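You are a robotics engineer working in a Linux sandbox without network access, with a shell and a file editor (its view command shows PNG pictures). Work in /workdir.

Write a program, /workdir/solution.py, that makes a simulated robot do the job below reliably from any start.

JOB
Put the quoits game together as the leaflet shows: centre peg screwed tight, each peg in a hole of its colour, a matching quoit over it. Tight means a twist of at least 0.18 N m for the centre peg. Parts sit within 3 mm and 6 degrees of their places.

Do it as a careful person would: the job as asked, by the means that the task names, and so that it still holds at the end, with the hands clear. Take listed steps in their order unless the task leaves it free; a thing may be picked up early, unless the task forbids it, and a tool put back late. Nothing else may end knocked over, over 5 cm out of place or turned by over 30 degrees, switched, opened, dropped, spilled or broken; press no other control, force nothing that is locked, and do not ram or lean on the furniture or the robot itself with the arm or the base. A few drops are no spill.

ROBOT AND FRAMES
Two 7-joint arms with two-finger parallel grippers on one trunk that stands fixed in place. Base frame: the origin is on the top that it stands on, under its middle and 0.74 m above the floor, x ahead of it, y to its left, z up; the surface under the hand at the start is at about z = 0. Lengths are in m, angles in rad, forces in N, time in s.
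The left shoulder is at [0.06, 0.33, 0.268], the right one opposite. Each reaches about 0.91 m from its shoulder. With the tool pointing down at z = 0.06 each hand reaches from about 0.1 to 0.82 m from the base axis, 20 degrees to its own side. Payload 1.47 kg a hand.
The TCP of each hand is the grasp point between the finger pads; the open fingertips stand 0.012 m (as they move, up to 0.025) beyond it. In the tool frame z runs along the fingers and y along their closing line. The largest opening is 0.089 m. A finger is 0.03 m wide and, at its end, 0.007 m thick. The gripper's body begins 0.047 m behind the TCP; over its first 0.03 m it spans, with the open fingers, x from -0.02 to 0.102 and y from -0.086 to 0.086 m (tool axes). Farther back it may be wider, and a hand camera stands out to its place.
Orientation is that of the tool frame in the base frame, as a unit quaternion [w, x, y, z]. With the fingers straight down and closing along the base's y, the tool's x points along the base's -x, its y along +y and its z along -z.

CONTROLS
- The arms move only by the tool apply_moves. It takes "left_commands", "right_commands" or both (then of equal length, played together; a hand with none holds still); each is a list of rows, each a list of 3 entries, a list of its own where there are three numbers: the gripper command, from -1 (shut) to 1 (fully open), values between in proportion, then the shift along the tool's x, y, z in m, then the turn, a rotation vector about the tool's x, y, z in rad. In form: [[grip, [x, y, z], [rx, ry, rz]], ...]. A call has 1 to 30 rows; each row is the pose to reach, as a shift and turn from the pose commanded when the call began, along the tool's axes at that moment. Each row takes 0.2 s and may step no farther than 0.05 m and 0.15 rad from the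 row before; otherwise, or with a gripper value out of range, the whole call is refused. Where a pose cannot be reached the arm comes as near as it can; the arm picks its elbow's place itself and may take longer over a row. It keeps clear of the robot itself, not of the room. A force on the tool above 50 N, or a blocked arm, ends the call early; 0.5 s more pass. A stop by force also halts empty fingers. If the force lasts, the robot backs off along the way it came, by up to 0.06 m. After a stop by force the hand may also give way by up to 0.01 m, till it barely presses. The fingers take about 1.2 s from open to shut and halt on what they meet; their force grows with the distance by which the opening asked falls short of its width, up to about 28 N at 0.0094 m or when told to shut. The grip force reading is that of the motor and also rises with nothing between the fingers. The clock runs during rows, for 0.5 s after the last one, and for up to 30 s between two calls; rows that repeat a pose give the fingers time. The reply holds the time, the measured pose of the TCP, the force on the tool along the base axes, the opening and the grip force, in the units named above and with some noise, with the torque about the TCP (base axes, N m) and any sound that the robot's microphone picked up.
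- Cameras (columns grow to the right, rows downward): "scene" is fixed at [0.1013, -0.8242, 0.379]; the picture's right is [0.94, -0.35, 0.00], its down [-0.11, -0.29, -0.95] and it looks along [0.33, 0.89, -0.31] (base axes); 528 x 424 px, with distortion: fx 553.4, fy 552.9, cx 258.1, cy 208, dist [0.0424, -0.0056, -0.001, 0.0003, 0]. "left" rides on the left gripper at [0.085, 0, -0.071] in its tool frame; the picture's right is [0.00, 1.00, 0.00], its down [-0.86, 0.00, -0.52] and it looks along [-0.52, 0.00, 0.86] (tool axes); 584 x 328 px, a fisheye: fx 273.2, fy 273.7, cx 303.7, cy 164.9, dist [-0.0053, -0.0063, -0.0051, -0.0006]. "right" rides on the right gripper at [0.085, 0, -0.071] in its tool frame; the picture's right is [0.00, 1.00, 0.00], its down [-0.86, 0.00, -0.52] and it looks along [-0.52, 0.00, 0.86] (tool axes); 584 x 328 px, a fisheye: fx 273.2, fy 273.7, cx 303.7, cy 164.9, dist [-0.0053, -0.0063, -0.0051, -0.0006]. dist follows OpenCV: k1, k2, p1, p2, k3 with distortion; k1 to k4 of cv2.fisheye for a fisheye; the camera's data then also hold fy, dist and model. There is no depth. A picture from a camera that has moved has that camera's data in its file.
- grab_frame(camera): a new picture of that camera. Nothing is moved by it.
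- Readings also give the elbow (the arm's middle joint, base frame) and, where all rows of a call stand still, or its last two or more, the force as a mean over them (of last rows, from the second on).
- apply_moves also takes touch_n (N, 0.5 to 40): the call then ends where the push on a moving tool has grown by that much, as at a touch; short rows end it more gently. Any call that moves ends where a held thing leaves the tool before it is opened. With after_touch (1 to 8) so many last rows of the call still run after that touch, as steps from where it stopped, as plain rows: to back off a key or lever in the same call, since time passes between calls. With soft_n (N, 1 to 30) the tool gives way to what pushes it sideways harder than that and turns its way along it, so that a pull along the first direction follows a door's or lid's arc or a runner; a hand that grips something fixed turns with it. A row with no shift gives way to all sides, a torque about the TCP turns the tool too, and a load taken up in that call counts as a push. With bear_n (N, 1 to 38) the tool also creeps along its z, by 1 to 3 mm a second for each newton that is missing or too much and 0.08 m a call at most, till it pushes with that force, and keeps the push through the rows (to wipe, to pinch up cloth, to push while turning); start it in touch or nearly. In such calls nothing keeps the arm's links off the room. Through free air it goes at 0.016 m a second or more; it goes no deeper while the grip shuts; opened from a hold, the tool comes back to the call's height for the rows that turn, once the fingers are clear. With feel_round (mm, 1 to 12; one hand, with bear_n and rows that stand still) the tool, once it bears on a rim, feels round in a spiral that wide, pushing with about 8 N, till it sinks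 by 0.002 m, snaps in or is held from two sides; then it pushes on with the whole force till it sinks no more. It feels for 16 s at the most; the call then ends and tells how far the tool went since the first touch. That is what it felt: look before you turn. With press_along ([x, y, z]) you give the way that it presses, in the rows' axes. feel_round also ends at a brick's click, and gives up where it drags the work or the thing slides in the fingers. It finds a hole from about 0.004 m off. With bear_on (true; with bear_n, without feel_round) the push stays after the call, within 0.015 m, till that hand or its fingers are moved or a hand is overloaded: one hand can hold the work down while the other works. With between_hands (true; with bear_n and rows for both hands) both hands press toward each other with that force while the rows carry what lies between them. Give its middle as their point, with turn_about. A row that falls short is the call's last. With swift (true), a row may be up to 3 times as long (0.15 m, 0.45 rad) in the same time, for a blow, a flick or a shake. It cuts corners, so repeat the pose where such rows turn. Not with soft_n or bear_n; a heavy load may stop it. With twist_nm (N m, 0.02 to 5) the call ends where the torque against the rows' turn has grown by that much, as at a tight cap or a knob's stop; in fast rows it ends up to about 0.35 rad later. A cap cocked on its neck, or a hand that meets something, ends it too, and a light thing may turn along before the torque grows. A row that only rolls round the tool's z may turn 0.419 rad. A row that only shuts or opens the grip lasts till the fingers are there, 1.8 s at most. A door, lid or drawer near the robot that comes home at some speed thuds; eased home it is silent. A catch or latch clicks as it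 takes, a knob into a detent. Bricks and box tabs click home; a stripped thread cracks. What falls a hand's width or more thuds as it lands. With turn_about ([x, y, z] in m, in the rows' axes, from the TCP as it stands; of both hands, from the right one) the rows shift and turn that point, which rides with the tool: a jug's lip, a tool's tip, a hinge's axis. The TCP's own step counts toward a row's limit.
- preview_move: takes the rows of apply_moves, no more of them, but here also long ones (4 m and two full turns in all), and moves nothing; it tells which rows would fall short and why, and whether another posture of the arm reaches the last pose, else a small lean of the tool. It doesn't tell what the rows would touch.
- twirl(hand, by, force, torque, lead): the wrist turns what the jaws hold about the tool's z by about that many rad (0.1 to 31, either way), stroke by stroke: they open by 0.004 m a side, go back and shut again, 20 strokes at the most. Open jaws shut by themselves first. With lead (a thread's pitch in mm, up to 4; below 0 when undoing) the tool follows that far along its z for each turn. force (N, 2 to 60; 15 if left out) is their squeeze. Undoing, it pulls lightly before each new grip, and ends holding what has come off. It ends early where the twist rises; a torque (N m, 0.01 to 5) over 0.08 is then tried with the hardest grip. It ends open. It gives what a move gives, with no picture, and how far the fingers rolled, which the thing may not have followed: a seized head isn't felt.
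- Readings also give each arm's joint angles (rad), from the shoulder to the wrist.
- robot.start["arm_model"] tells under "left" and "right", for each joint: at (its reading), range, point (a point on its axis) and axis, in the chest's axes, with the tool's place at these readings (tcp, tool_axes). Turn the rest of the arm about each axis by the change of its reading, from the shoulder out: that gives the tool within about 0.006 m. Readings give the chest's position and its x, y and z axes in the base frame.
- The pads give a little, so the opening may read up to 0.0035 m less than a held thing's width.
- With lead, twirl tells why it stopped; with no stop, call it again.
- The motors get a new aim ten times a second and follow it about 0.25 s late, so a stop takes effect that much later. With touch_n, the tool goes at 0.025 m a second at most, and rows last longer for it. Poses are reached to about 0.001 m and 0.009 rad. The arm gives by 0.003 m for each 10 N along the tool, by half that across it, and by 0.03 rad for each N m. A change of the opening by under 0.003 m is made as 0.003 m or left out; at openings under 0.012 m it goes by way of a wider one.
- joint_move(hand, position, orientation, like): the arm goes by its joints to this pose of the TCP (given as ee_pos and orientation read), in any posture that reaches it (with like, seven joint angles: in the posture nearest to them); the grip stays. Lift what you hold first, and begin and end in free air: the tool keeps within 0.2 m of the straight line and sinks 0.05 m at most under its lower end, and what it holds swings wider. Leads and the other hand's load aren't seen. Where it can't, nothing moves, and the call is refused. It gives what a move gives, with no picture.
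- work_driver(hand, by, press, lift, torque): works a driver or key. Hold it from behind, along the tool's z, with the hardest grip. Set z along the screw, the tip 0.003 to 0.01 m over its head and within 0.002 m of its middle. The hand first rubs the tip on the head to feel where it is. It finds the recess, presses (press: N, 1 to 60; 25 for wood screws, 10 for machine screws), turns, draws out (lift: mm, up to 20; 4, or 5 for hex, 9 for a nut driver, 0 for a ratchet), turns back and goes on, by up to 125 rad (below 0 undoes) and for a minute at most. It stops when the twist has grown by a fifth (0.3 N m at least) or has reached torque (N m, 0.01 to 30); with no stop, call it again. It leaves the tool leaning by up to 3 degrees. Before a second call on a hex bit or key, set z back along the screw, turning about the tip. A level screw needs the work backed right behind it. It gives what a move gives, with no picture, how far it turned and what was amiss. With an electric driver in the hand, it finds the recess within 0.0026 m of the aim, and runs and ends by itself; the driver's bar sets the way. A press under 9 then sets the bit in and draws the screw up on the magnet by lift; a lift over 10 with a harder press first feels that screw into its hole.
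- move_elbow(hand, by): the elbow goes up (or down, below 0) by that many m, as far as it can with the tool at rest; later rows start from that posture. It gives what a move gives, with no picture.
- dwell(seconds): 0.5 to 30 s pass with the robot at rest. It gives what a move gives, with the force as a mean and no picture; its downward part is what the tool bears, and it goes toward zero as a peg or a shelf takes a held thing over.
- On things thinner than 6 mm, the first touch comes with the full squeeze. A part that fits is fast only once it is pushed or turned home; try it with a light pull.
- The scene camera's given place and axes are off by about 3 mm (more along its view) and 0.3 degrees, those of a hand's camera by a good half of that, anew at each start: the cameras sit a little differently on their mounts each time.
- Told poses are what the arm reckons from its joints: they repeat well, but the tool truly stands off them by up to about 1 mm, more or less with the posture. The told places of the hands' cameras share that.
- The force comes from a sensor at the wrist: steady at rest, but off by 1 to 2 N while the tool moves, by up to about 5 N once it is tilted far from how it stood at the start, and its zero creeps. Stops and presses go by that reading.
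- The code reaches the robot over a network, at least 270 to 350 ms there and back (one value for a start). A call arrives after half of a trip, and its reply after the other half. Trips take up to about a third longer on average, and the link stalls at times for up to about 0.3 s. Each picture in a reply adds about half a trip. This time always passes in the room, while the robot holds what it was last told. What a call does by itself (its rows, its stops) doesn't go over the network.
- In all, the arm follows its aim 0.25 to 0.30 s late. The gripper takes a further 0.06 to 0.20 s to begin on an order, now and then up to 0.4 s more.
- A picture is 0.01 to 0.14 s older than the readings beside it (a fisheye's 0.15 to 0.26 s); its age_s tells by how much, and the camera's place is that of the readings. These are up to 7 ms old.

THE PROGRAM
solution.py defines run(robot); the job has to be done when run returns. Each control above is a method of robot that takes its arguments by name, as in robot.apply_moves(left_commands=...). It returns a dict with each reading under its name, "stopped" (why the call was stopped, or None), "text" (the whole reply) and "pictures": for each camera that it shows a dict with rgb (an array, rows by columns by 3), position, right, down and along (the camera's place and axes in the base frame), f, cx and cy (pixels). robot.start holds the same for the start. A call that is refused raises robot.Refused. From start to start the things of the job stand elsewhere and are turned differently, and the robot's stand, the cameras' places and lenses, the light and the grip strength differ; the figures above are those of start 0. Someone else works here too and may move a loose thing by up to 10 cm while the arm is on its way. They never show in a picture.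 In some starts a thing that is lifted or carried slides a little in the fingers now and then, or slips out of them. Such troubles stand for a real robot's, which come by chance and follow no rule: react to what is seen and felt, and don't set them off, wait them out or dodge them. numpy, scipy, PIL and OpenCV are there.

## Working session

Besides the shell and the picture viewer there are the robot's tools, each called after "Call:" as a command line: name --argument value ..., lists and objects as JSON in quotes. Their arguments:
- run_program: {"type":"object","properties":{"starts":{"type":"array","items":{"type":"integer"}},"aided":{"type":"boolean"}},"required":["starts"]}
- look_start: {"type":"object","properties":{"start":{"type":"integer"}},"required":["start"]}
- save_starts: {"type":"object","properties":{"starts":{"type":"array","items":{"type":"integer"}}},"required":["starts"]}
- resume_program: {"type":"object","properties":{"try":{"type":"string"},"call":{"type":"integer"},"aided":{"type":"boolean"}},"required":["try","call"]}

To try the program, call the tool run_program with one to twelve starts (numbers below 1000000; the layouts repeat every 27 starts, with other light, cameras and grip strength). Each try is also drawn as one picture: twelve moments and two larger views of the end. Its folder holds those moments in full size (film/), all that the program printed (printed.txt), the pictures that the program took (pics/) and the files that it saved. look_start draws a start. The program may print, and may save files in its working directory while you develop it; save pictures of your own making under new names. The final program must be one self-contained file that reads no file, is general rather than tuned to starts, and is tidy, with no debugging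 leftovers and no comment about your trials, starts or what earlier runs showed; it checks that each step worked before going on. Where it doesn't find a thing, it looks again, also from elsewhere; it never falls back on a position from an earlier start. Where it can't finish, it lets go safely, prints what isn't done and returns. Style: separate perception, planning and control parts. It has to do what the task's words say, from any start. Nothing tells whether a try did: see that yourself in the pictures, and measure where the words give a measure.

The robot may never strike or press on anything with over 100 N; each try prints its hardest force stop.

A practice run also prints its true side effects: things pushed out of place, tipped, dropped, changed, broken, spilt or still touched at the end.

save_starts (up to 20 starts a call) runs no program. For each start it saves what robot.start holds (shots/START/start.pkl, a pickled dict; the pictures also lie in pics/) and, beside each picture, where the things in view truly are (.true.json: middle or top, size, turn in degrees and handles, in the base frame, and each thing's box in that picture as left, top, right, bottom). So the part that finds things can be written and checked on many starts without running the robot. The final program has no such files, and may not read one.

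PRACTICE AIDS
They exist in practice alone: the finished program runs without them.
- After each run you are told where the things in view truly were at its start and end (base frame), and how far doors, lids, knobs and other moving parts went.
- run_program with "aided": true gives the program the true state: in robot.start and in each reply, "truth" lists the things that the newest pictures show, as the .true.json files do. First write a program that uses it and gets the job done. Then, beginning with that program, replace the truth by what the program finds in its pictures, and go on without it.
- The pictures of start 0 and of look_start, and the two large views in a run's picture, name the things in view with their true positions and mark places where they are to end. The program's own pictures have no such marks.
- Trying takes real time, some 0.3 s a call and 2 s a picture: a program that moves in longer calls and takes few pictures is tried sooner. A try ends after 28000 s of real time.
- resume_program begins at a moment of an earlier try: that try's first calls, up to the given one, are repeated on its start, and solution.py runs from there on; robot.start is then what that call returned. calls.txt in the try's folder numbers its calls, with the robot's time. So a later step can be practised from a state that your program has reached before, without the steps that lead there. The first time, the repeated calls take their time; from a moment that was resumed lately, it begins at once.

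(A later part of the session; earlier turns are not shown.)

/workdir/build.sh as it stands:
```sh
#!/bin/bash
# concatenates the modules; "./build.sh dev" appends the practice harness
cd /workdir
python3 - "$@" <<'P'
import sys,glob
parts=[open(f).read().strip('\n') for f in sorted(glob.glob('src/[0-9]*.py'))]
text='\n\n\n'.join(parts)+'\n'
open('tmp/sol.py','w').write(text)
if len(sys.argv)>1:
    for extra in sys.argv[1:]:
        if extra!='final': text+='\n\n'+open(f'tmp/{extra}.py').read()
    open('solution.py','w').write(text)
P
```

Call:
run_program --starts '[116,117,118,119,120,121,122,123,124,125,126,127]' --aided true

```text
start 116: the program ran to its end; ended at 1180 s after 685 calls; force stops 0; side effects: quoit ring blue is still touched; picture: runs/029_start116/film.png
truly, at the start (base frame, m): lower bar middle [0.305, -0.079, 0.016], turned 31.0 degrees; upper bar middle [-0.052, -0.135, 0.01], turned -47.0 degrees; blue peg middle [0.068, 0.077, 0.055], turned -45.0 degrees; blue quoit middle [0.393, -0.391, 0.007], turned -33.0 degrees; red peg middle [0.104, 0.042, 0.055], turned -45.0 degrees; red quoit middle [0.584, -0.533, 0.007], turned -172.0 degrees; red peg middle [0.139, 0.007, 0.055], turned -45.0 degrees; red quoit middle [0.343, -0.261, 0.007], turned 171.0 degrees; blue peg middle [0.175, -0.028, 0.055], turned -45.0 degrees; blue quoit middle [0.718, -0.419, 0.007], turned 76.0 degrees; centre peg middle [0.164, -0.185, 0.014], turned -41.0 degrees; leaflet middle [0.608, -0.005, 0.133], turned -47.0 degrees; peg holder middle [0.122, 0.024, 0.011], turned -45.0 degrees
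truly, at the end (base frame, m): lower bar middle [0.302, 0.139, 0.016], turned 32.0 degrees; upper bar middle [0.302, 0.138, 0.01], turned -57.0 degrees; blue peg middle [0.36, 0.048, 0.053], turned -76.0 degrees; blue quoit middle [0.393, -0.391, 0.007], turned -33.0 degrees; red peg middle [0.211, 0.081, 0.053], turned -16.0 degrees; red quoit middle [0.584, -0.533, 0.007], turned -172.0 degrees; red peg middle [0.393, 0.197, 0.053], turned -92.0 degrees; red quoit middle [0.343, -0.261, 0.007], turned 171.0 degrees; blue peg middle [0.244, 0.229, 0.053], turned -46.0 degrees; blue quoit middle [0.36, 0.048, 0.029], turned -43.0 degrees; centre peg middle [0.302, 0.139, 0.079], turned 28.0 degrees; peg holder middle [0.121, 0.024, 0.011], turned -45.0 degrees; leaflet middle [0.608, -0.005, 0.133], turned -47.0 degrees
[1179] EXP blue quoit right tilt 50 blocks 45 events []
[1179] CAPPED

start 117: the program ran to its end; ended at 541 s after 256 calls; force stops 0; side effects: none; picture: runs/029_start117/film.png
truly, at the start (base frame, m): lower bar middle [0.43, 0.142, 0.016], turned -126.0 degrees; upper bar middle [0.291, 0.436, 0.01], turned 77.0 degrees; blue peg middle [0.6, 0.439, 0.055], turned -131.0 degrees; blue quoit middle [0.249, 0.179, 0.007], turned -30.0 degrees; red peg middle [0.567, 0.402, 0.055], turned -131.0 degrees; red quoit middle [0.1, 0.125, 0.007], turned -118.0 degrees; red peg middle [0.534, 0.364, 0.055], turned -131.0 degrees; red quoit middle [0.411, 0.27, 0.007], turned 48.0 degrees; blue peg middle [0.501, 0.326, 0.055], turned -131.0 degrees; blue quoit middle [0.166, -0.171, 0.007], turned -123.0 degrees; centre peg middle [0.733, 0.448, 0.014], turned 110.0 degrees; leaflet middle [0.649, 0.053, 0.133],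 turned -140.0 degrees; peg holder middle [0.55, 0.383, 0.011], turned -131.0 degrees
truly, at the end (base frame, m): lower bar middle [0.324, -0.077, 0.016], turned -104.0 degrees; upper bar middle [0.324, -0.077, 0.01], turned -14.0 degrees; blue peg middle [0.219, -0.051, 0.053], turned 150.0 degrees; blue quoit middle [0.249, 0.179, 0.007], turned -30.0 degrees; red peg middle [0.297, -0.182, 0.053], turned 150.0 degrees; red quoit middle [0.1, 0.125, 0.007], turned -118.0 degrees; red peg middle [0.351, 0.028, 0.053], turned 176.0 degrees; red quoit middle [0.411, 0.27, 0.007], turned 48.0 degrees; blue peg middle [0.445, 0.044, 0.009], turned -20.0 degrees; blue quoit middle [0.166, -0.171, 0.007], turned -123.0 degrees; centre peg middle [0.324, -0.077, 0.079], turned 20.0 degrees; leaflet middle [0.649, 0.053, 0.133], turned -140.0 degrees; peg holder middle [0.55, 0.383, 0.011], turned -131.0 degrees
[478] Trouble: the left arm was stopped (left hand): the held thing left the tool; the commanded pose is now the measured one
[478] Trouble: the blue peg slipped out of the fingers
[499] Trouble: no hand can bring the blue peg to its place
[502] Trouble: no hand can bring the blue peg to its place
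[512] Trouble: no hand can bring the blue peg to its place
[515] Trouble: no hand can bring the blue peg to its place
[521] Trouble: no hand can bring the blue peg to its place
[524] Trouble: no hand can bring the blue peg to its place
[532] Trouble: no hand can bring the blue peg to its place
[535] Trouble: no hand can bring the blue peg to its place
[539] Trouble: no hand can bring the blue peg to its place
[539] CAPPED

start 118: the program ran to its end; ended at 1235 s after 687 calls; force stops 0; side effects: quoit ring red is still touched; picture: runs/029_start118/film.png
truly, at the start (base frame, m): lower bar middle [0.306, 0.102, 0.016], turned -135.0 degrees; upper bar middle [0.358, 0.602, 0.01], turned 64.0 degrees; blue peg middle [0.636, 0.427, 0.055], turned -133.0 degrees; blue quoit middle [0.261, 0.372, 0.007], turned 89.0 degrees; red peg middle [0.601, 0.391, 0.055], turned -133.0 degrees; red quoit middle [-0.132, 0.09, 0.007], turned -87.0 degrees; red peg middle [0.567, 0.355, 0.055], turned -133.0 degrees; red quoit middle [0.197, 0.219, 0.007], turned 112.0 degrees; blue peg middle [0.533, 0.318, 0.055], turned -133.0 degrees; blue quoit middle [0.017, -0.143, 0.007], turned 100.0 degrees; centre peg middle [0.402, 0.303, 0.014], turned -78.0 degrees; leaflet middle [0.544, -0.001, 0.133], turned -135.0 degrees; peg holder middle [0.584, 0.373, 0.011], turned -133.0 degrees
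truly, at the end (base frame, m): lower bar middle [0.251, -0.006, 0.016], turned 17.0 degrees; upper bar middle [0.251, -0.005, 0.01], turned -73.0 degrees; blue peg middle [0.219, 0.097, 0.053], turned 165.0 degrees; blue quoit middle [0.261, 0.372, 0.007], turned 89.0 degrees; red peg middle [0.149, -0.038, 0.053], turned 135.0 degrees; red quoit middle [-0.132, 0.09, 0.007], turned -87.0 degrees; red peg middle [0.354, 0.026, 0.053], turned -178.0 degrees; red quoit middle [0.355, 0.028, 0.031], turned -158.0 degrees; blue peg middle [0.283, -0.109, 0.053], turned 165.0 degrees; blue quoit middle [0.017, -0.143, 0.007], turned 100.0 degrees; centre peg middle [0.251, -0.006, 0.079], turned -73.0 degrees; leaflet middle [0.544, -0.001, 0.133], turned -135.0 degrees; peg holder middle [0.584, 0.372, 0.011], turned -133.0 degrees
[1234] EXP red quoit right tilt 50 blocks 45 events []
[1234] CAPPED

start 119: the program ran to its end; ended at 1108 s after 652 calls; force stops 0; side effects: quoit ring red is still touched; picture: runs/029_start119/film.png
truly, at the start (base frame, m): lower bar middle [0.623, -0.196, 0.016], turned 135.0 degrees; upper bar middle [0.264, -0.129, 0.01], turned -169.0 degrees; blue peg middle [0.21, 0.034, 0.055], turned -7.0 degrees; blue quoit middle [0.797, 0.094, 0.007], turned -81.0 degrees; red peg middle [0.26, 0.028, 0.055], turned -7.0 degrees; red quoit middle [0.88, -0.206, 0.007], turned 178.0 degrees; red peg middle [0.31, 0.022, 0.055], turned -7.0 degrees; red quoit middle [0.639, 0.046, 0.007], turned -98.0 degrees; blue peg middle [0.359, 0.016, 0.055], turned -7.0 degrees; blue quoit middle [0.874, -0.076, 0.007], turned 142.0 degrees; centre peg middle [0.319, 0.17, 0.014], turned -162.0 degrees; peg holder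 middle [0.285, 0.025, 0.011], turned -7.0 degrees; leaflet middle [0.553, 0.335, 0.133], turned 2.0 degrees
truly, at the end (base frame, m): lower bar middle [0.563, -0.154, 0.016], turned 122.0 degrees; upper bar middle [0.563, -0.154, 0.01], turned -147.0 degrees; blue peg middle [0.472, -0.212, 0.053], turned -54.0 degrees; blue quoit middle [0.797, 0.094, 0.007], turned -81.0 degrees; red peg middle [0.506, -0.062, 0.053], turned -30.0 degrees; red quoit middle [0.88, -0.206, 0.007], turned 178.0 degrees; red peg middle [0.619, -0.245, 0.053], turned -44.0 degrees; red quoit middle [0.505, -0.061, 0.028], turned -154.0 degrees; blue peg middle [0.654, -0.095, 0.053], turned -25.0 degrees; blue quoit middle [0.874, -0.076, 0.007], turned 142.0 degrees; centre peg middle [0.563, -0.154, 0.079], turned -56.0 degrees; peg holder middle [0.285, 0.024, 0.011], turned -7.0 degrees; leaflet middle [0.553, 0.335, 0.133], turned 2.0 degrees
[1107] EXP red quoit right tilt 50 blocks 45 events []
[1107] CAPPED

start 120: the program ran to its end; ended at 1348 s after 698 calls; force stops 0; side effects: quoit bar is still touched; quoit ring blue is still touched; picture: runs/029_start120/film.png
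truly, at the start (base frame, m): lower bar middle [0.278, 0.279, 0.016], turned 131.0 degrees; upper bar middle [0.348, 0.442, 0.01], turned -43.0 degrees; blue peg middle [0.675, 0.466, 0.055], turned -145.0 degrees; blue quoit middle [0.498, 0.163, 0.007], turned 24.0 degrees; red peg middle [0.635, 0.437, 0.055], turned -145.0 degrees; red quoit middle [0.083, 0.085, 0.007], turned -20.0 degrees; red peg middle [0.594, 0.408, 0.055], turned -145.0 degrees; red quoit middle [0.234, 0.028, 0.007], turned 173.0 degrees; blue peg middle [0.553, 0.379, 0.055], turned -145.0 degrees; blue quoit middle [0.105, -0.136, 0.007], turned -126.0 degrees; centre peg middle [0.567, 0.522, 0.014], turned -145.0 degrees; peg holder middle [0.614, 0.422, 0.011], turned -145.0 degrees; leaflet middle [0.586, -0.022, 0.133], turned -129.0 degrees
truly, at the end (base frame, m): lower bar middle [0.279, -0.005, 0.016], turned 112.0 degrees; upper bar middle [0.279, -0.005, 0.01], turned 22.0 degrees; blue peg middle [0.179, -0.045, 0.053], turned 124.0 degrees; blue quoit middle [0.379, 0.039, 0.028], turned -22.0 degrees; red peg middle [0.238, 0.095, 0.053], turned 169.0 degrees; red quoit middle [0.083, 0.085, 0.007], turned -20.0 degrees; red peg middle [0.32, -0.104, 0.053], turned 154.0 degrees; red quoit middle [0.375, -0.273, 0.007], turned 129.0 degrees; blue peg middle [0.378, 0.037, 0.053], turned 160.0 degrees; blue quoit middle [0.105, -0.136, 0.007], turned -126.0 degrees; centre peg middle [0.279, -0.005, 0.078], turned -13.0 degrees; leaflet middle [0.586, -0.022, 0.133], turned -129.0 degrees; peg holder middle [0.613, 0.421, 0.011], turned -145.0 degrees
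[1347] EXP blue quoit right tilt 50 blocks 45 events []
[1347] CAPPED

start 121: the program ran to its end; ended at 1188 s after 690 calls; force stops 0; side effects: quoit ring blue is still touched; picture: runs/029_start121/film.png
truly, at the start (base frame, m): lower bar middle [0.304, 0.255, 0.016], turned -8.0 degrees; upper bar middle [0.092, 0.481, 0.01], turned -171.0 degrees; blue peg middle [0.348, 0.54, 0.055], turned -106.0 degrees; blue quoit middle [0.264, 0.112, 0.007], turned 44.0 degrees; red peg middle [0.334, 0.492, 0.055], turned -106.0 degrees; red quoit middle [0.166, -0.061, 0.007], turned 145.0 degrees; red peg middle [0.32, 0.444, 0.055], turned -106.0 degrees; red quoit middle [0.373, -0.094, 0.007], turned -161.0 degrees; blue peg middle [0.306, 0.396, 0.055], turned -106.0 degrees; blue quoit middle [0.275, -0.265, 0.007], turned 23.0 degrees; centre peg middle [0.087, 0.08, 0.014], turned -168.0 degrees; peg holder middle [0.327, 0.468, 0.011], turned -106.0 degrees; leaflet middle [0.57, 0.259, 0.133], turned -88.0 degrees
truly, at the end (base frame, m): lower bar middle [0.464, 0.615, 0.016], turned -20.0 degrees; upper bar middle [0.463, 0.615, 0.01], turned -110.0 degrees; blue peg middle [0.428, 0.513, 0.053], turned -122.0 degrees; blue quoit middle [0.264, 0.112, 0.007], turned 44.0 degrees; red peg middle [0.363, 0.652, 0.053], turned -92.0 degrees; red quoit middle [0.166, -0.061, 0.007], turned 145.0 degrees; red peg middle [0.565, 0.578, 0.053], turned -108.0 degrees; red quoit middle [0.373, -0.094, 0.007], turned -161.0 degrees; blue peg middle [0.5, 0.717, 0.053], turned -77.0 degrees; blue quoit middle [0.5, 0.717, 0.027], turned 125.0 degrees; centre peg middle [0.464, 0.615, 0.079], turned 22.0 degrees; peg holder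 middle [0.327, 0.468, 0.011], turned -106.0 degrees
[1187] EXP blue quoit left tilt 50 blocks 45 events []
[1187] CAPPED

start 122: the program ran to its end; ended at 1302 s after 735 calls; force stops 0; side effects: quoit ring blue is still touched; picture: runs/029_start122/film.png
truly, at the start (base frame, m): lower bar middle [0.381, 0.281, 0.016], turned 29.0 degrees; upper bar middle [0.1, 0.461, 0.01], turned 163.0 degrees; blue peg middle [0.304, 0.585, 0.055], turned -90.0 degrees; blue quoit middle [0.426, 0.078, 0.007], turned -2.0 degrees; red peg middle [0.304, 0.535, 0.055], turned -90.0 degrees; red quoit middle [0.119, -0.102, 0.007], turned 103.0 degrees; red peg middle [0.304, 0.485, 0.055], turned -90.0 degrees; red quoit middle [0.173, 0.1, 0.007], turned -105.0 degrees; blue peg middle [0.304, 0.435, 0.055], turned -90.0 degrees; blue quoit middle [0.387, -0.205, 0.007], turned 136.0 degrees; centre peg middle [0.27, 0.675, 0.014], turned 0.0 degrees; peg holder middle [0.304, 0.51, 0.011], turned -90.0 degrees; leaflet middle [0.649, 0.342, 0.133], turned -94.0 degrees
truly, at the end (base frame, m): lower bar middle [0.385, -0.008, 0.016], turned 41.0 degrees; upper bar middle [0.385, -0.008, 0.01], turned -49.0 degrees; blue peg middle [0.314, 0.073, 0.053], turned -165.0 degrees; blue quoit middle [0.313, 0.075, 0.027], turned 145.0 degrees; red peg middle [0.467, 0.063, 0.053], turned -168.0 degrees; red quoit middle [0.119, -0.102, 0.007], turned 103.0 degrees; red peg middle [0.304, -0.079, 0.053], turned 177.0 degrees; red quoit middle [0.173, 0.1, 0.007], turned -105.0 degrees; blue peg middle [0.456, -0.089, 0.053], turned -178.0 degrees; blue quoit middle [0.387, -0.205, 0.007], turned 136.0 degrees; centre peg middle [0.385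, -0.008, 0.079], turned -52.0 degrees; leaflet middle [0.649, 0.342, 0.133], turned -94.0 degrees
[86] Trouble: the fingers met something on their way down to the lower bar
[106] Trouble: the lower bar is not where it was seen
[621] Trouble: the blue quoit cannot be brought to its place
[668] Trouble: the blue quoit cannot be brought to its place
[1301] EXP blue quoit left tilt 50 blocks 45 events []
[1301] CAPPED

start 123: the program ran to its end; ended at 1378 s after 741 calls; force stops 0; side effects: quoit ring red is still touched; picture: runs/029_start123/film.png
truly, at the start (base frame, m): lower bar middle [0.207, 0.186, 0.016], turned -101.0 degrees; upper bar middle [-0.084, 0.38, 0.01], turned -98.0 degrees; blue peg middle [0.153, 0.529, 0.055], turned -69.0 degrees; blue quoit middle [0.067, 0.116, 0.007], turned 161.0 degrees; red peg middle [0.171, 0.482, 0.055], turned -69.0 degrees; red quoit middle [0.087, -0.191, 0.007], turned 134.0 degrees; red peg middle [0.188, 0.436, 0.055], turned -69.0 degrees; red quoit middle [0.258, -0.11, 0.007], turned -92.0 degrees; blue peg middle [0.206, 0.389, 0.055], turned -69.0 degrees; blue quoit middle [0.12, -0.033, 0.007], turned -78.0 degrees; centre peg middle [0.323, 0.231, 0.014], turned 108.0 degrees; leaflet middle [0.5, 0.194, 0.133], turned -93.0 degrees; peg holder middle [0.18, 0.459, 0.011], turned -69.0 degrees
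truly, at the end (base frame, m): lower bar middle [0.39, 0.647, 0.016], turned 68.0 degrees; upper bar middle [0.389, 0.646, 0.01], turned 159.0 degrees; blue peg middle [0.289, 0.685, 0.053], turned -80.0 degrees; blue quoit middle [0.067, 0.116, 0.007], turned 161.0 degrees; red peg middle [0.35, 0.547, 0.053], turned -127.0 degrees; red quoit middle [0.429, 0.747, 0.027], turned -100.0 degrees; red peg middle [0.429, 0.747, 0.053], turned -54.0 degrees; red quoit middle [0.126, 0.7, 0.007], turned 35.0 degrees; blue peg middle [0.49, 0.608, 0.053], turned -20.0 degrees; blue quoit middle [0.12, -0.033, 0.007], turned -78.0 degrees; centre peg middle [0.39, 0.647, 0.079], turned 14.0 degrees; peg holder middle [0.18, 0.459, 0.011], turned -69.0 degrees
[99] Trouble: the fingers met something on their way down to the upper bar
[109] MOVED upper bar [4.7, -67.5, 0.0] [-0.2,1.2,0.0]y-0.1
[632] Trouble: the red quoit cannot be brought to its place
[681] Trouble: the left arm was stopped in row 5 (left hand): the held thing left the tool; the commanded pose is now the measured one
[681] Trouble: the red quoit slipped out of the fingers
[717] Trouble: the fingers did not close on the red quoit
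[1377] EXP red quoit left tilt 50 blocks 45 events []
[1377] CAPPED

start 124: the program ran to its end; ended at 1232 s after 668 calls; force stops 0; side effects: quoit ring blue is still touched; picture: runs/029_start124/film.png
truly, at the start (base frame, m): lower bar middle [0.193, 0.368, 0.016], turned 144.0 degrees; upper bar middle [0.374, 0.166, 0.01], turned 61.0 degrees; blue peg middle [0.025, 0.167, 0.055], turned 35.0 degrees; blue quoit middle [0.496, 0.404, 0.007], turned -43.0 degrees; red peg middle [0.066, 0.196, 0.055], turned 35.0 degrees; red quoit middle [0.599, 0.559, 0.007], turned -3.0 degrees; red peg middle [0.107, 0.225, 0.055], turned 35.0 degrees; red quoit middle [0.288, 0.536, 0.007], turned 29.0 degrees; blue peg middle [0.147, 0.254, 0.055], turned 35.0 degrees; blue quoit middle [0.473, 0.633, 0.007], turned -40.0 degrees; centre peg middle [0.233, 0.016, 0.014], turned -87.0 degrees; leaflet middle [0.087, 0.645, 0.133], turned 46.0 degrees
truly, at the end (base frame, m): lower bar middle [0.355, 0.15, 0.016], turned -173.0 degrees; upper bar middle [0.354, 0.151, 0.01], turned 97.0 degrees; blue peg middle [0.369, 0.044, 0.053], turned 17.0 degrees; blue quoit middle [0.496, 0.404, 0.007], turned -43.0 degrees; red peg middle [0.248, 0.137, 0.053], turned -102.0 degrees; red quoit middle [0.599, 0.559, 0.007], turned -3.0 degrees; red peg middle [0.462, 0.164, 0.053], turned 33.0 degrees; red quoit middle [0.288, 0.536, 0.007], turned 29.0 degrees; blue peg middle [0.34, 0.258, 0.053], turned 3.0 degrees; blue quoit middle [0.369, 0.041, 0.028], turned -124.0 degrees; centre peg middle [0.355, 0.15, 0.079], turned -29.0 degrees; peg holder middle [0.086, 0.21, 0.011], turned 36.0 degrees
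[1231] EXP blue quoit left tilt 49 blocks 45 events []
[1231] CAPPED

start 125: the program ran to its end; ended at 1137 s after 648 calls; force stops 0; side effects: quoit ring red is still touched; picture: runs/029_start125/film.png
truly, at the start (base frame, m): lower bar middle [0.394, 0.237, 0.016], turned 42.0 degrees; upper bar middle [0.34, 0.435, 0.01], turned 80.0 degrees; blue peg middle [0.669, 0.502, 0.055], turned -130.0 degrees; blue quoit middle [0.204, 0.216, 0.007], turned -153.0 degrees; red peg middle [0.637, 0.464, 0.055], turned -130.0 degrees; red quoit middle [0.253, 0.068, 0.007], turned 97.0 degrees; red peg middle [0.605, 0.426, 0.055], turned -130.0 degrees; red quoit middle [0.471, 0.097, 0.007], turned 73.0 degrees; blue peg middle [0.572, 0.388, 0.055], turned -130.0 degrees; blue quoit middle [0.152, -0.02, 0.007], turned 39.0 degrees; centre peg middle [0.621, 0.265, 0.014], turned 43.0 degrees; leaflet middle [0.627, -0.008, 0.133], turned -131.0 degrees; peg holder middle [0.621, 0.445, 0.011], turned -130.0 degrees
truly, at the end (base frame, m): lower bar middle [0.505, 0.628, 0.016], turned -105.0 degrees; upper bar middle [0.504, 0.628, 0.01], turned -15.0 degrees; blue peg middle [0.609, 0.602, 0.053], turned -119.0 degrees; blue quoit middle [0.204, 0.216, 0.007], turned -153.0 degrees; red peg middle [0.532, 0.733, 0.053], turned -104.0 degrees; red quoit middle [0.253, 0.068, 0.007], turned 97.0 degrees; red peg middle [0.478, 0.524, 0.053], turned -120.0 degrees; red quoit middle [0.532, 0.732, 0.027], turned 162.0 degrees; blue peg middle [0.4, 0.655, 0.053], turned -90.0 degrees; blue quoit middle [0.152, -0.02, 0.007], turned 39.0 degrees; centre peg middle [0.505, 0.628, 0.079], turned 98.0 degrees; peg holder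 middle [0.62, 0.445, 0.011], turned -130.0 degrees
[1135] EXP red quoit left tilt 50 blocks 45 events []
[1135] CAPPED

start 126: the program ran to its end; ended at 1146 s after 677 calls; force stops 0; side effects: quoit ring red is still touched; picture: runs/029_start126/film.png
truly, at the start (base frame, m): lower bar middle [0.397, 0.231, 0.016], turned 42.0 degrees; upper bar middle [0.38, 0.479, 0.01], turned 61.0 degrees; blue peg middle [0.69, 0.413, 0.055], turned -156.0 degrees; blue quoit middle [0.258, 0.251, 0.007], turned 152.0 degrees; red peg middle [0.645, 0.393, 0.055], turned -156.0 degrees; red quoit middle [0.173, 0.136, 0.007], turned 33.0 degrees; red peg middle [0.599, 0.373, 0.055], turned -156.0 degrees; red quoit middle [0.408, 0.074, 0.007], turned 123.0 degrees; blue peg middle [0.553, 0.353, 0.055], turned -156.0 degrees; blue quoit middle [0.194, -0.071, 0.007], turned 33.0 degrees; centre peg middle [0.622, 0.584, 0.014], turned -144.0 degrees; leaflet middle [0.581, -0.051, 0.133], turned -135.0 degrees; peg holder middle [0.622, 0.383, 0.011], turned -156.0 degrees
truly, at the end (base frame, m): lower bar middle [0.487, 0.226, 0.016], turned 23.0 degrees; upper bar middle [0.486, 0.226, 0.01], turned 113.0 degrees; blue peg middle [0.444, 0.325, 0.053], turned -162.0 degrees; blue quoit middle [0.258, 0.251, 0.007], turned 152.0 degrees; red peg middle [0.388, 0.183, 0.053], turned 168.0 degrees; red quoit middle [0.387, 0.183, 0.027], turned -49.0 degrees; red peg middle [0.586, 0.269, 0.053], turned -152.0 degrees; red quoit middle [0.408, 0.074, 0.007], turned 123.0 degrees; blue peg middle [0.53, 0.127, 0.053], turned -177.0 degrees; blue quoit middle [0.194, -0.071, 0.007], turned 33.0 degrees; centre peg middle [0.487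, 0.226, 0.079], turned 45.0 degrees; leaflet middle [0.581, -0.051, 0.133], turned -135.0 degrees; peg holder middle [0.621, 0.383, 0.011], turned -156.0 degrees
[74] Trouble: the fingers met something on their way down to the upper bar
[86] MOVED upper bar [-43.7, 59.9, 0.0] [0.3,-1.5,0.0]y-0.1
[102] Trouble: the left arm was stopped in row 5 (left hand): the held thing left the tool; the commanded pose is now the measured one
[102] Trouble: the upper bar slipped out of the fingers
[1144] EXP red quoit right tilt 50 blocks 45 events []
[1144] CAPPED

start 127: the program ran to its end; ended at 1252 s after 682 calls; force stops 0; side effects: quoit ring blue is still touched; picture: runs/029_start127/film.png
truly, at the start (base frame, m): lower bar middle [0.367, -0.294, 0.016], turned 2.0 degrees; upper bar middle [0.092, -0.165, 0.01], turned 13.0 degrees; blue peg middle [0.251, 0.074, 0.055], turned -119.0 degrees; blue quoit middle [0.115, -0.455, 0.007], turned 7.0 degrees; red peg middle [0.227, 0.031, 0.055], turned -119.0 degrees; red quoit middle [0.059, -0.583, 0.007], turned -165.0 degrees; red peg middle [0.203, -0.013, 0.055], turned -119.0 degrees; red quoit middle [0.381, -0.474, 0.007], turned 29.0 degrees; blue peg middle [0.178, -0.057, 0.055], turned -119.0 degrees; blue quoit middle [0.474, -0.707, 0.007], turned -116.0 degrees; centre peg middle [0.408, -0.178, 0.014], turned 76.0 degrees; peg holder middle [0.215, 0.009, 0.011], turned -119.0 degrees; leaflet middle [0.629, -0.27, 0.133], turned -90.0 degrees
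truly, at the end (base frame, m): lower bar middle [0.403, 0.026, 0.016], turned 32.0 degrees; upper bar middle [0.403, 0.027, 0.01], turned 121.0 degrees; blue peg middle [0.46, -0.066, 0.053], turned -89.0 degrees; red peg middle [0.495, 0.084, 0.053], turned -88.0 degrees; red peg middle [0.312, -0.03, 0.053], turned -102.0 degrees; red quoit middle [0.381, -0.474, 0.007], turned 29.0 degrees; blue peg middle [0.347, 0.119, 0.053], turned -62.0 degrees; blue quoit middle [0.459, -0.066, 0.029], turned -1.0 degrees; centre peg middle [0.403, 0.026, 0.079], turned 26.0 degrees; peg holder middle [0.215, 0.009, 0.011], turned -119.0 degrees; leaflet middle [0.629, -0.27, 0.133], turned -90.0 degrees
[541] Trouble: the blue quoit cannot be brought to its place
[550] Trouble: the blue quoit slipped out of the fingers
[1251] EXP blue quoit left tilt 50 blocks 45 events []
[1251] CAPPED
```

```bash
cd /workdir; ./build.sh dev; tail -40 runs/029_start117/diag.txt | cut -c1-220; echo; grep -n -B14 -A3 "Trouble" runs/029_start122/diag.txt | sed -n 30,110p | cut -c1-220
```

```text
[ 494 p47 c232]  LOOK AT [0.37 0.07 0.  ]
[ 497 p48 c234]   stock 2 missing []
[ 497 p48 c234] SHIFT blue peg
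[ 497 p48 c234]  LOOK AT [0.44 0.05 0.  ]
[ 499 p49 c236]   track lb[0.1,0.6,0.0]y0.1 ub[0.1,0.6,0.0]y-0.1 rq[-1.7,0.1,0.0] bq[-0.9,-0.5,0.0] bp[-1.6,-0.5,0.0]t90/90.0
[ 499 p49 c236] Trouble: no hand can bring the blue peg to its place
[ 499 p49 c236] SHIFT blue peg
[ 499 p49 c236]  LOOK AT [0.44 0.04 0.  ]
[ 503 p50 c238]   track lb[-0.8,1.0,0.0]y-0.4 ub[-0.8,1.0,0.0]y0.1 rq[-1.5,0.4,0.0] bq[-0.8,-0.4,0.0] bq[6.4,3.2,0.0] bp[-1.6,-0.7,0.0]t90/90.0
[ 503 p50 c238] Trouble: no hand can bring the blue peg to its place
[ 503 p50 c238] SHIFT blue peg
[ 503 p50 c238]  LOOK AT [0.44 0.04 0.  ]
[ 512 p51 c242]   track h[2.2,-2.9,-0.0]y-1.9 lb[-0.5,0.3,0.0]y-0.4 ub[-0.5,0.3,-0.0]y-0.2 rq[1.5,-1.4,0.0] bq[3.0,1.0,0.0] bp[-0.8,-0.5,-0.0]t90/90.0
[ 512 p51 c242] Trouble: no hand can bring the blue peg to its place
[ 512 p51 c242] SHIFT blue peg
[ 512 p51 c242]  LOOK AT [0.44 0.04 0.  ]
[ 516 p52 c244]   track h[3.2,-4.2,-0.0]y-2.9 lb[-0.3,0.4,0.0]y-0.4 ub[-0.3,0.4,0.0]y-0.3 rq[0.8,-1.5,0.0] bq[1.2,-1.5,0.0] bq[1.3,1.8,0.0] bp[-0.7,-0.5,-0.0]t90/90.0
[ 516 p52 c244] Trouble: no hand can bring the blue peg to its place
[ 516 p52 c244] SHIFT blue peg
[ 516 p52 c244]  LOOK AT [0.44 0.04 0.  ]
[ 521 p53 c246]   track ub[0.3,4.5,-0.0]y2.4 rq[1.8,-0.4,0.0] bq[0.9,-0.8,0.0] bp[-0.4,-0.5,-0.0]t90/90.0
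[ 521 p53 c246] Trouble: no hand can bring the blue peg to its place
[ 521 p53 c246] SHIFT blue peg
[ 521 p53 c246]  LOOK AT [0.44 0.04 0.  ]
[ 524 p54 c248]   track rq[1.0,-1.4,0.0] rq[0.8,-0.1,0.0] bq[0.2,-0.4,0.0] bp[-0.8,-0.4,-0.0]t90/90.0
[ 524 p54 c248] Trouble: no hand can bring the blue peg to its place
[ 524 p54 c248] SHIFT blue peg
[ 524 p54 c248]  LOOK AT [0.44 0.04 0.  ]
[ 533 p55 c252]   track lb[-0.7,1.5,0.0]y0.2 ub[-0.7,1.5,0.0]y0.2 bq[7.2,3.6,0.0] bp[-1.5,-0.2,-0.0]t90/90.0
[ 533 p55 c252] Trouble: no hand can bring the blue peg to its place
[ 533 p55 c252] SHIFT blue peg
[ 533 p55 c252]  LOOK AT [0.44 0.04 0.  ]
[ 536 p56 c254]   track h[2.9,-0.8,-0.0]y0.2 lb[-0.3,2.2,0.0]y-0.3 ub[-0.3,2.2,0.0]y-0.9 rq[-1.5,2.0,0.0] bp[-2.3,0.1,-0.0]t90/90.0
[ 536 p56 c254] Trouble: no hand can bring the blue peg to its place
[ 536 p56 c254] SHIFT blue peg
[ 536 p56 c254]  LOOK AT [0.44 0.04 0.  ]
[ 540 p57 c256]   track lb[-0.4,1.2,0.0]y-0.4 ub[-0.4,1.2,-0.0]y0.2 rq[-2.4,-0.6,0.0] bq[2.0,-1.3,0.0] bq[7.4,2.5,0.0] bp[-1.6,-0.7,-0.0]t90/90.0
[ 540 p57 c256] Trouble: no hand can bring the blue peg to its place
[ 540 p57 c256] CAPPED
[ 540 p57 c256] END 286 MB

163-[ 591 p53 c278]   let go at [454.6, -88.7, 5.0] F [-0.2, 0.0, 0.0]
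164-[ 594 p54 c281]   seat True [-1.9,-1.0,0.0]y0.4 [454.6, -88.9]
165-[ 594 p54 c281]   seated blue peg 0.85 off [-0.1, -0.1] lean 0.8 [-1.8,-0.6,-0.0]t0/0.8
166-[ 594 p54 c281] TAKE blue quoit left cost 3.0 at [ 0.6   -0.151  0.01 ] tilt 50 q [ 1.2  0.9 -0.4  1.3 -0.7  1.1  1.9]
167-[ 610 p55 c285]   track bq[0.7,-1.9,0.0]
168-[ 622 p55 c289]   took True 0.014 22.8
169-[ 622 p55 c289]  BRING [[0.455, -0.089], [0.312, 0.073]]
170:[ 622 p55 c289] Trouble: the blue quoit cannot be brought to its place
171-[ 622 p55 c289] PUT BACK
172-[ 638 p55 c294]    touch True [0.1, 0.6, 2.4] F [0.2, 0.3, 0.2]
173-[ 638 p55 c294]   let go at [425.1, 225.6, 0.0] F [0.2, 0.3, 0.2]
174-[ 642 p56 c297]   track ub[-0.1,-0.2,0.0]y0.7 rq[-0.9,-1.0,0.0] lb[-0.1,0.8,0.0]y0.1 bq[-0.6,1.0,0.0]
175-[ 642 p56 c297] TAKE blue quoit left cost 2.8 at [0.426 0.229 0.01 ] tilt 50 q [-0.4  0.4  0.4  1.9  0.4  1.5 -2.5]
176-[ 653 p57 c300]   track ub[0.1,0.5,0.0]y0.8 rq[-0.0,-0.5,0.0] lb[0.1,1.5,0.0]y0.0 bq[-0.7,1.1,0.0]
177-[ 664 p57 c304]   took True 0.0122 23.0
178-[ 664 p57 c304]  BRING [[0.457, -0.087], [0.313, 0.074]]
179-[ 668 p58 c307]   in hand 0.35 moved [3.0, 2.7, 0.0] [2.5,1.9,5.9]t2/0.1
180-[ 668 p58 c307]   track rq[-1.9,-0.9,0.0] bq[-0.1,0.7,-0.0]
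181-[ 668 p58 c307]   seat True [-0.9,-0.1,-0.0]y0.2 [455.2, -88.3]
182:[ 668 p58 c307] Trouble: the blue quoit cannot be brought to its place
183-[ 668 p58 c307] PUT BACK
184-[ 680 p58 c311]    touch True [0.2, 0.2, 5.6] F [0.1, 0.3, -0.5]
185-[ 680 p58 c311]   let go at [400.2, 225.2, 0.0] F [0.1, 0.3, -0.5]
```

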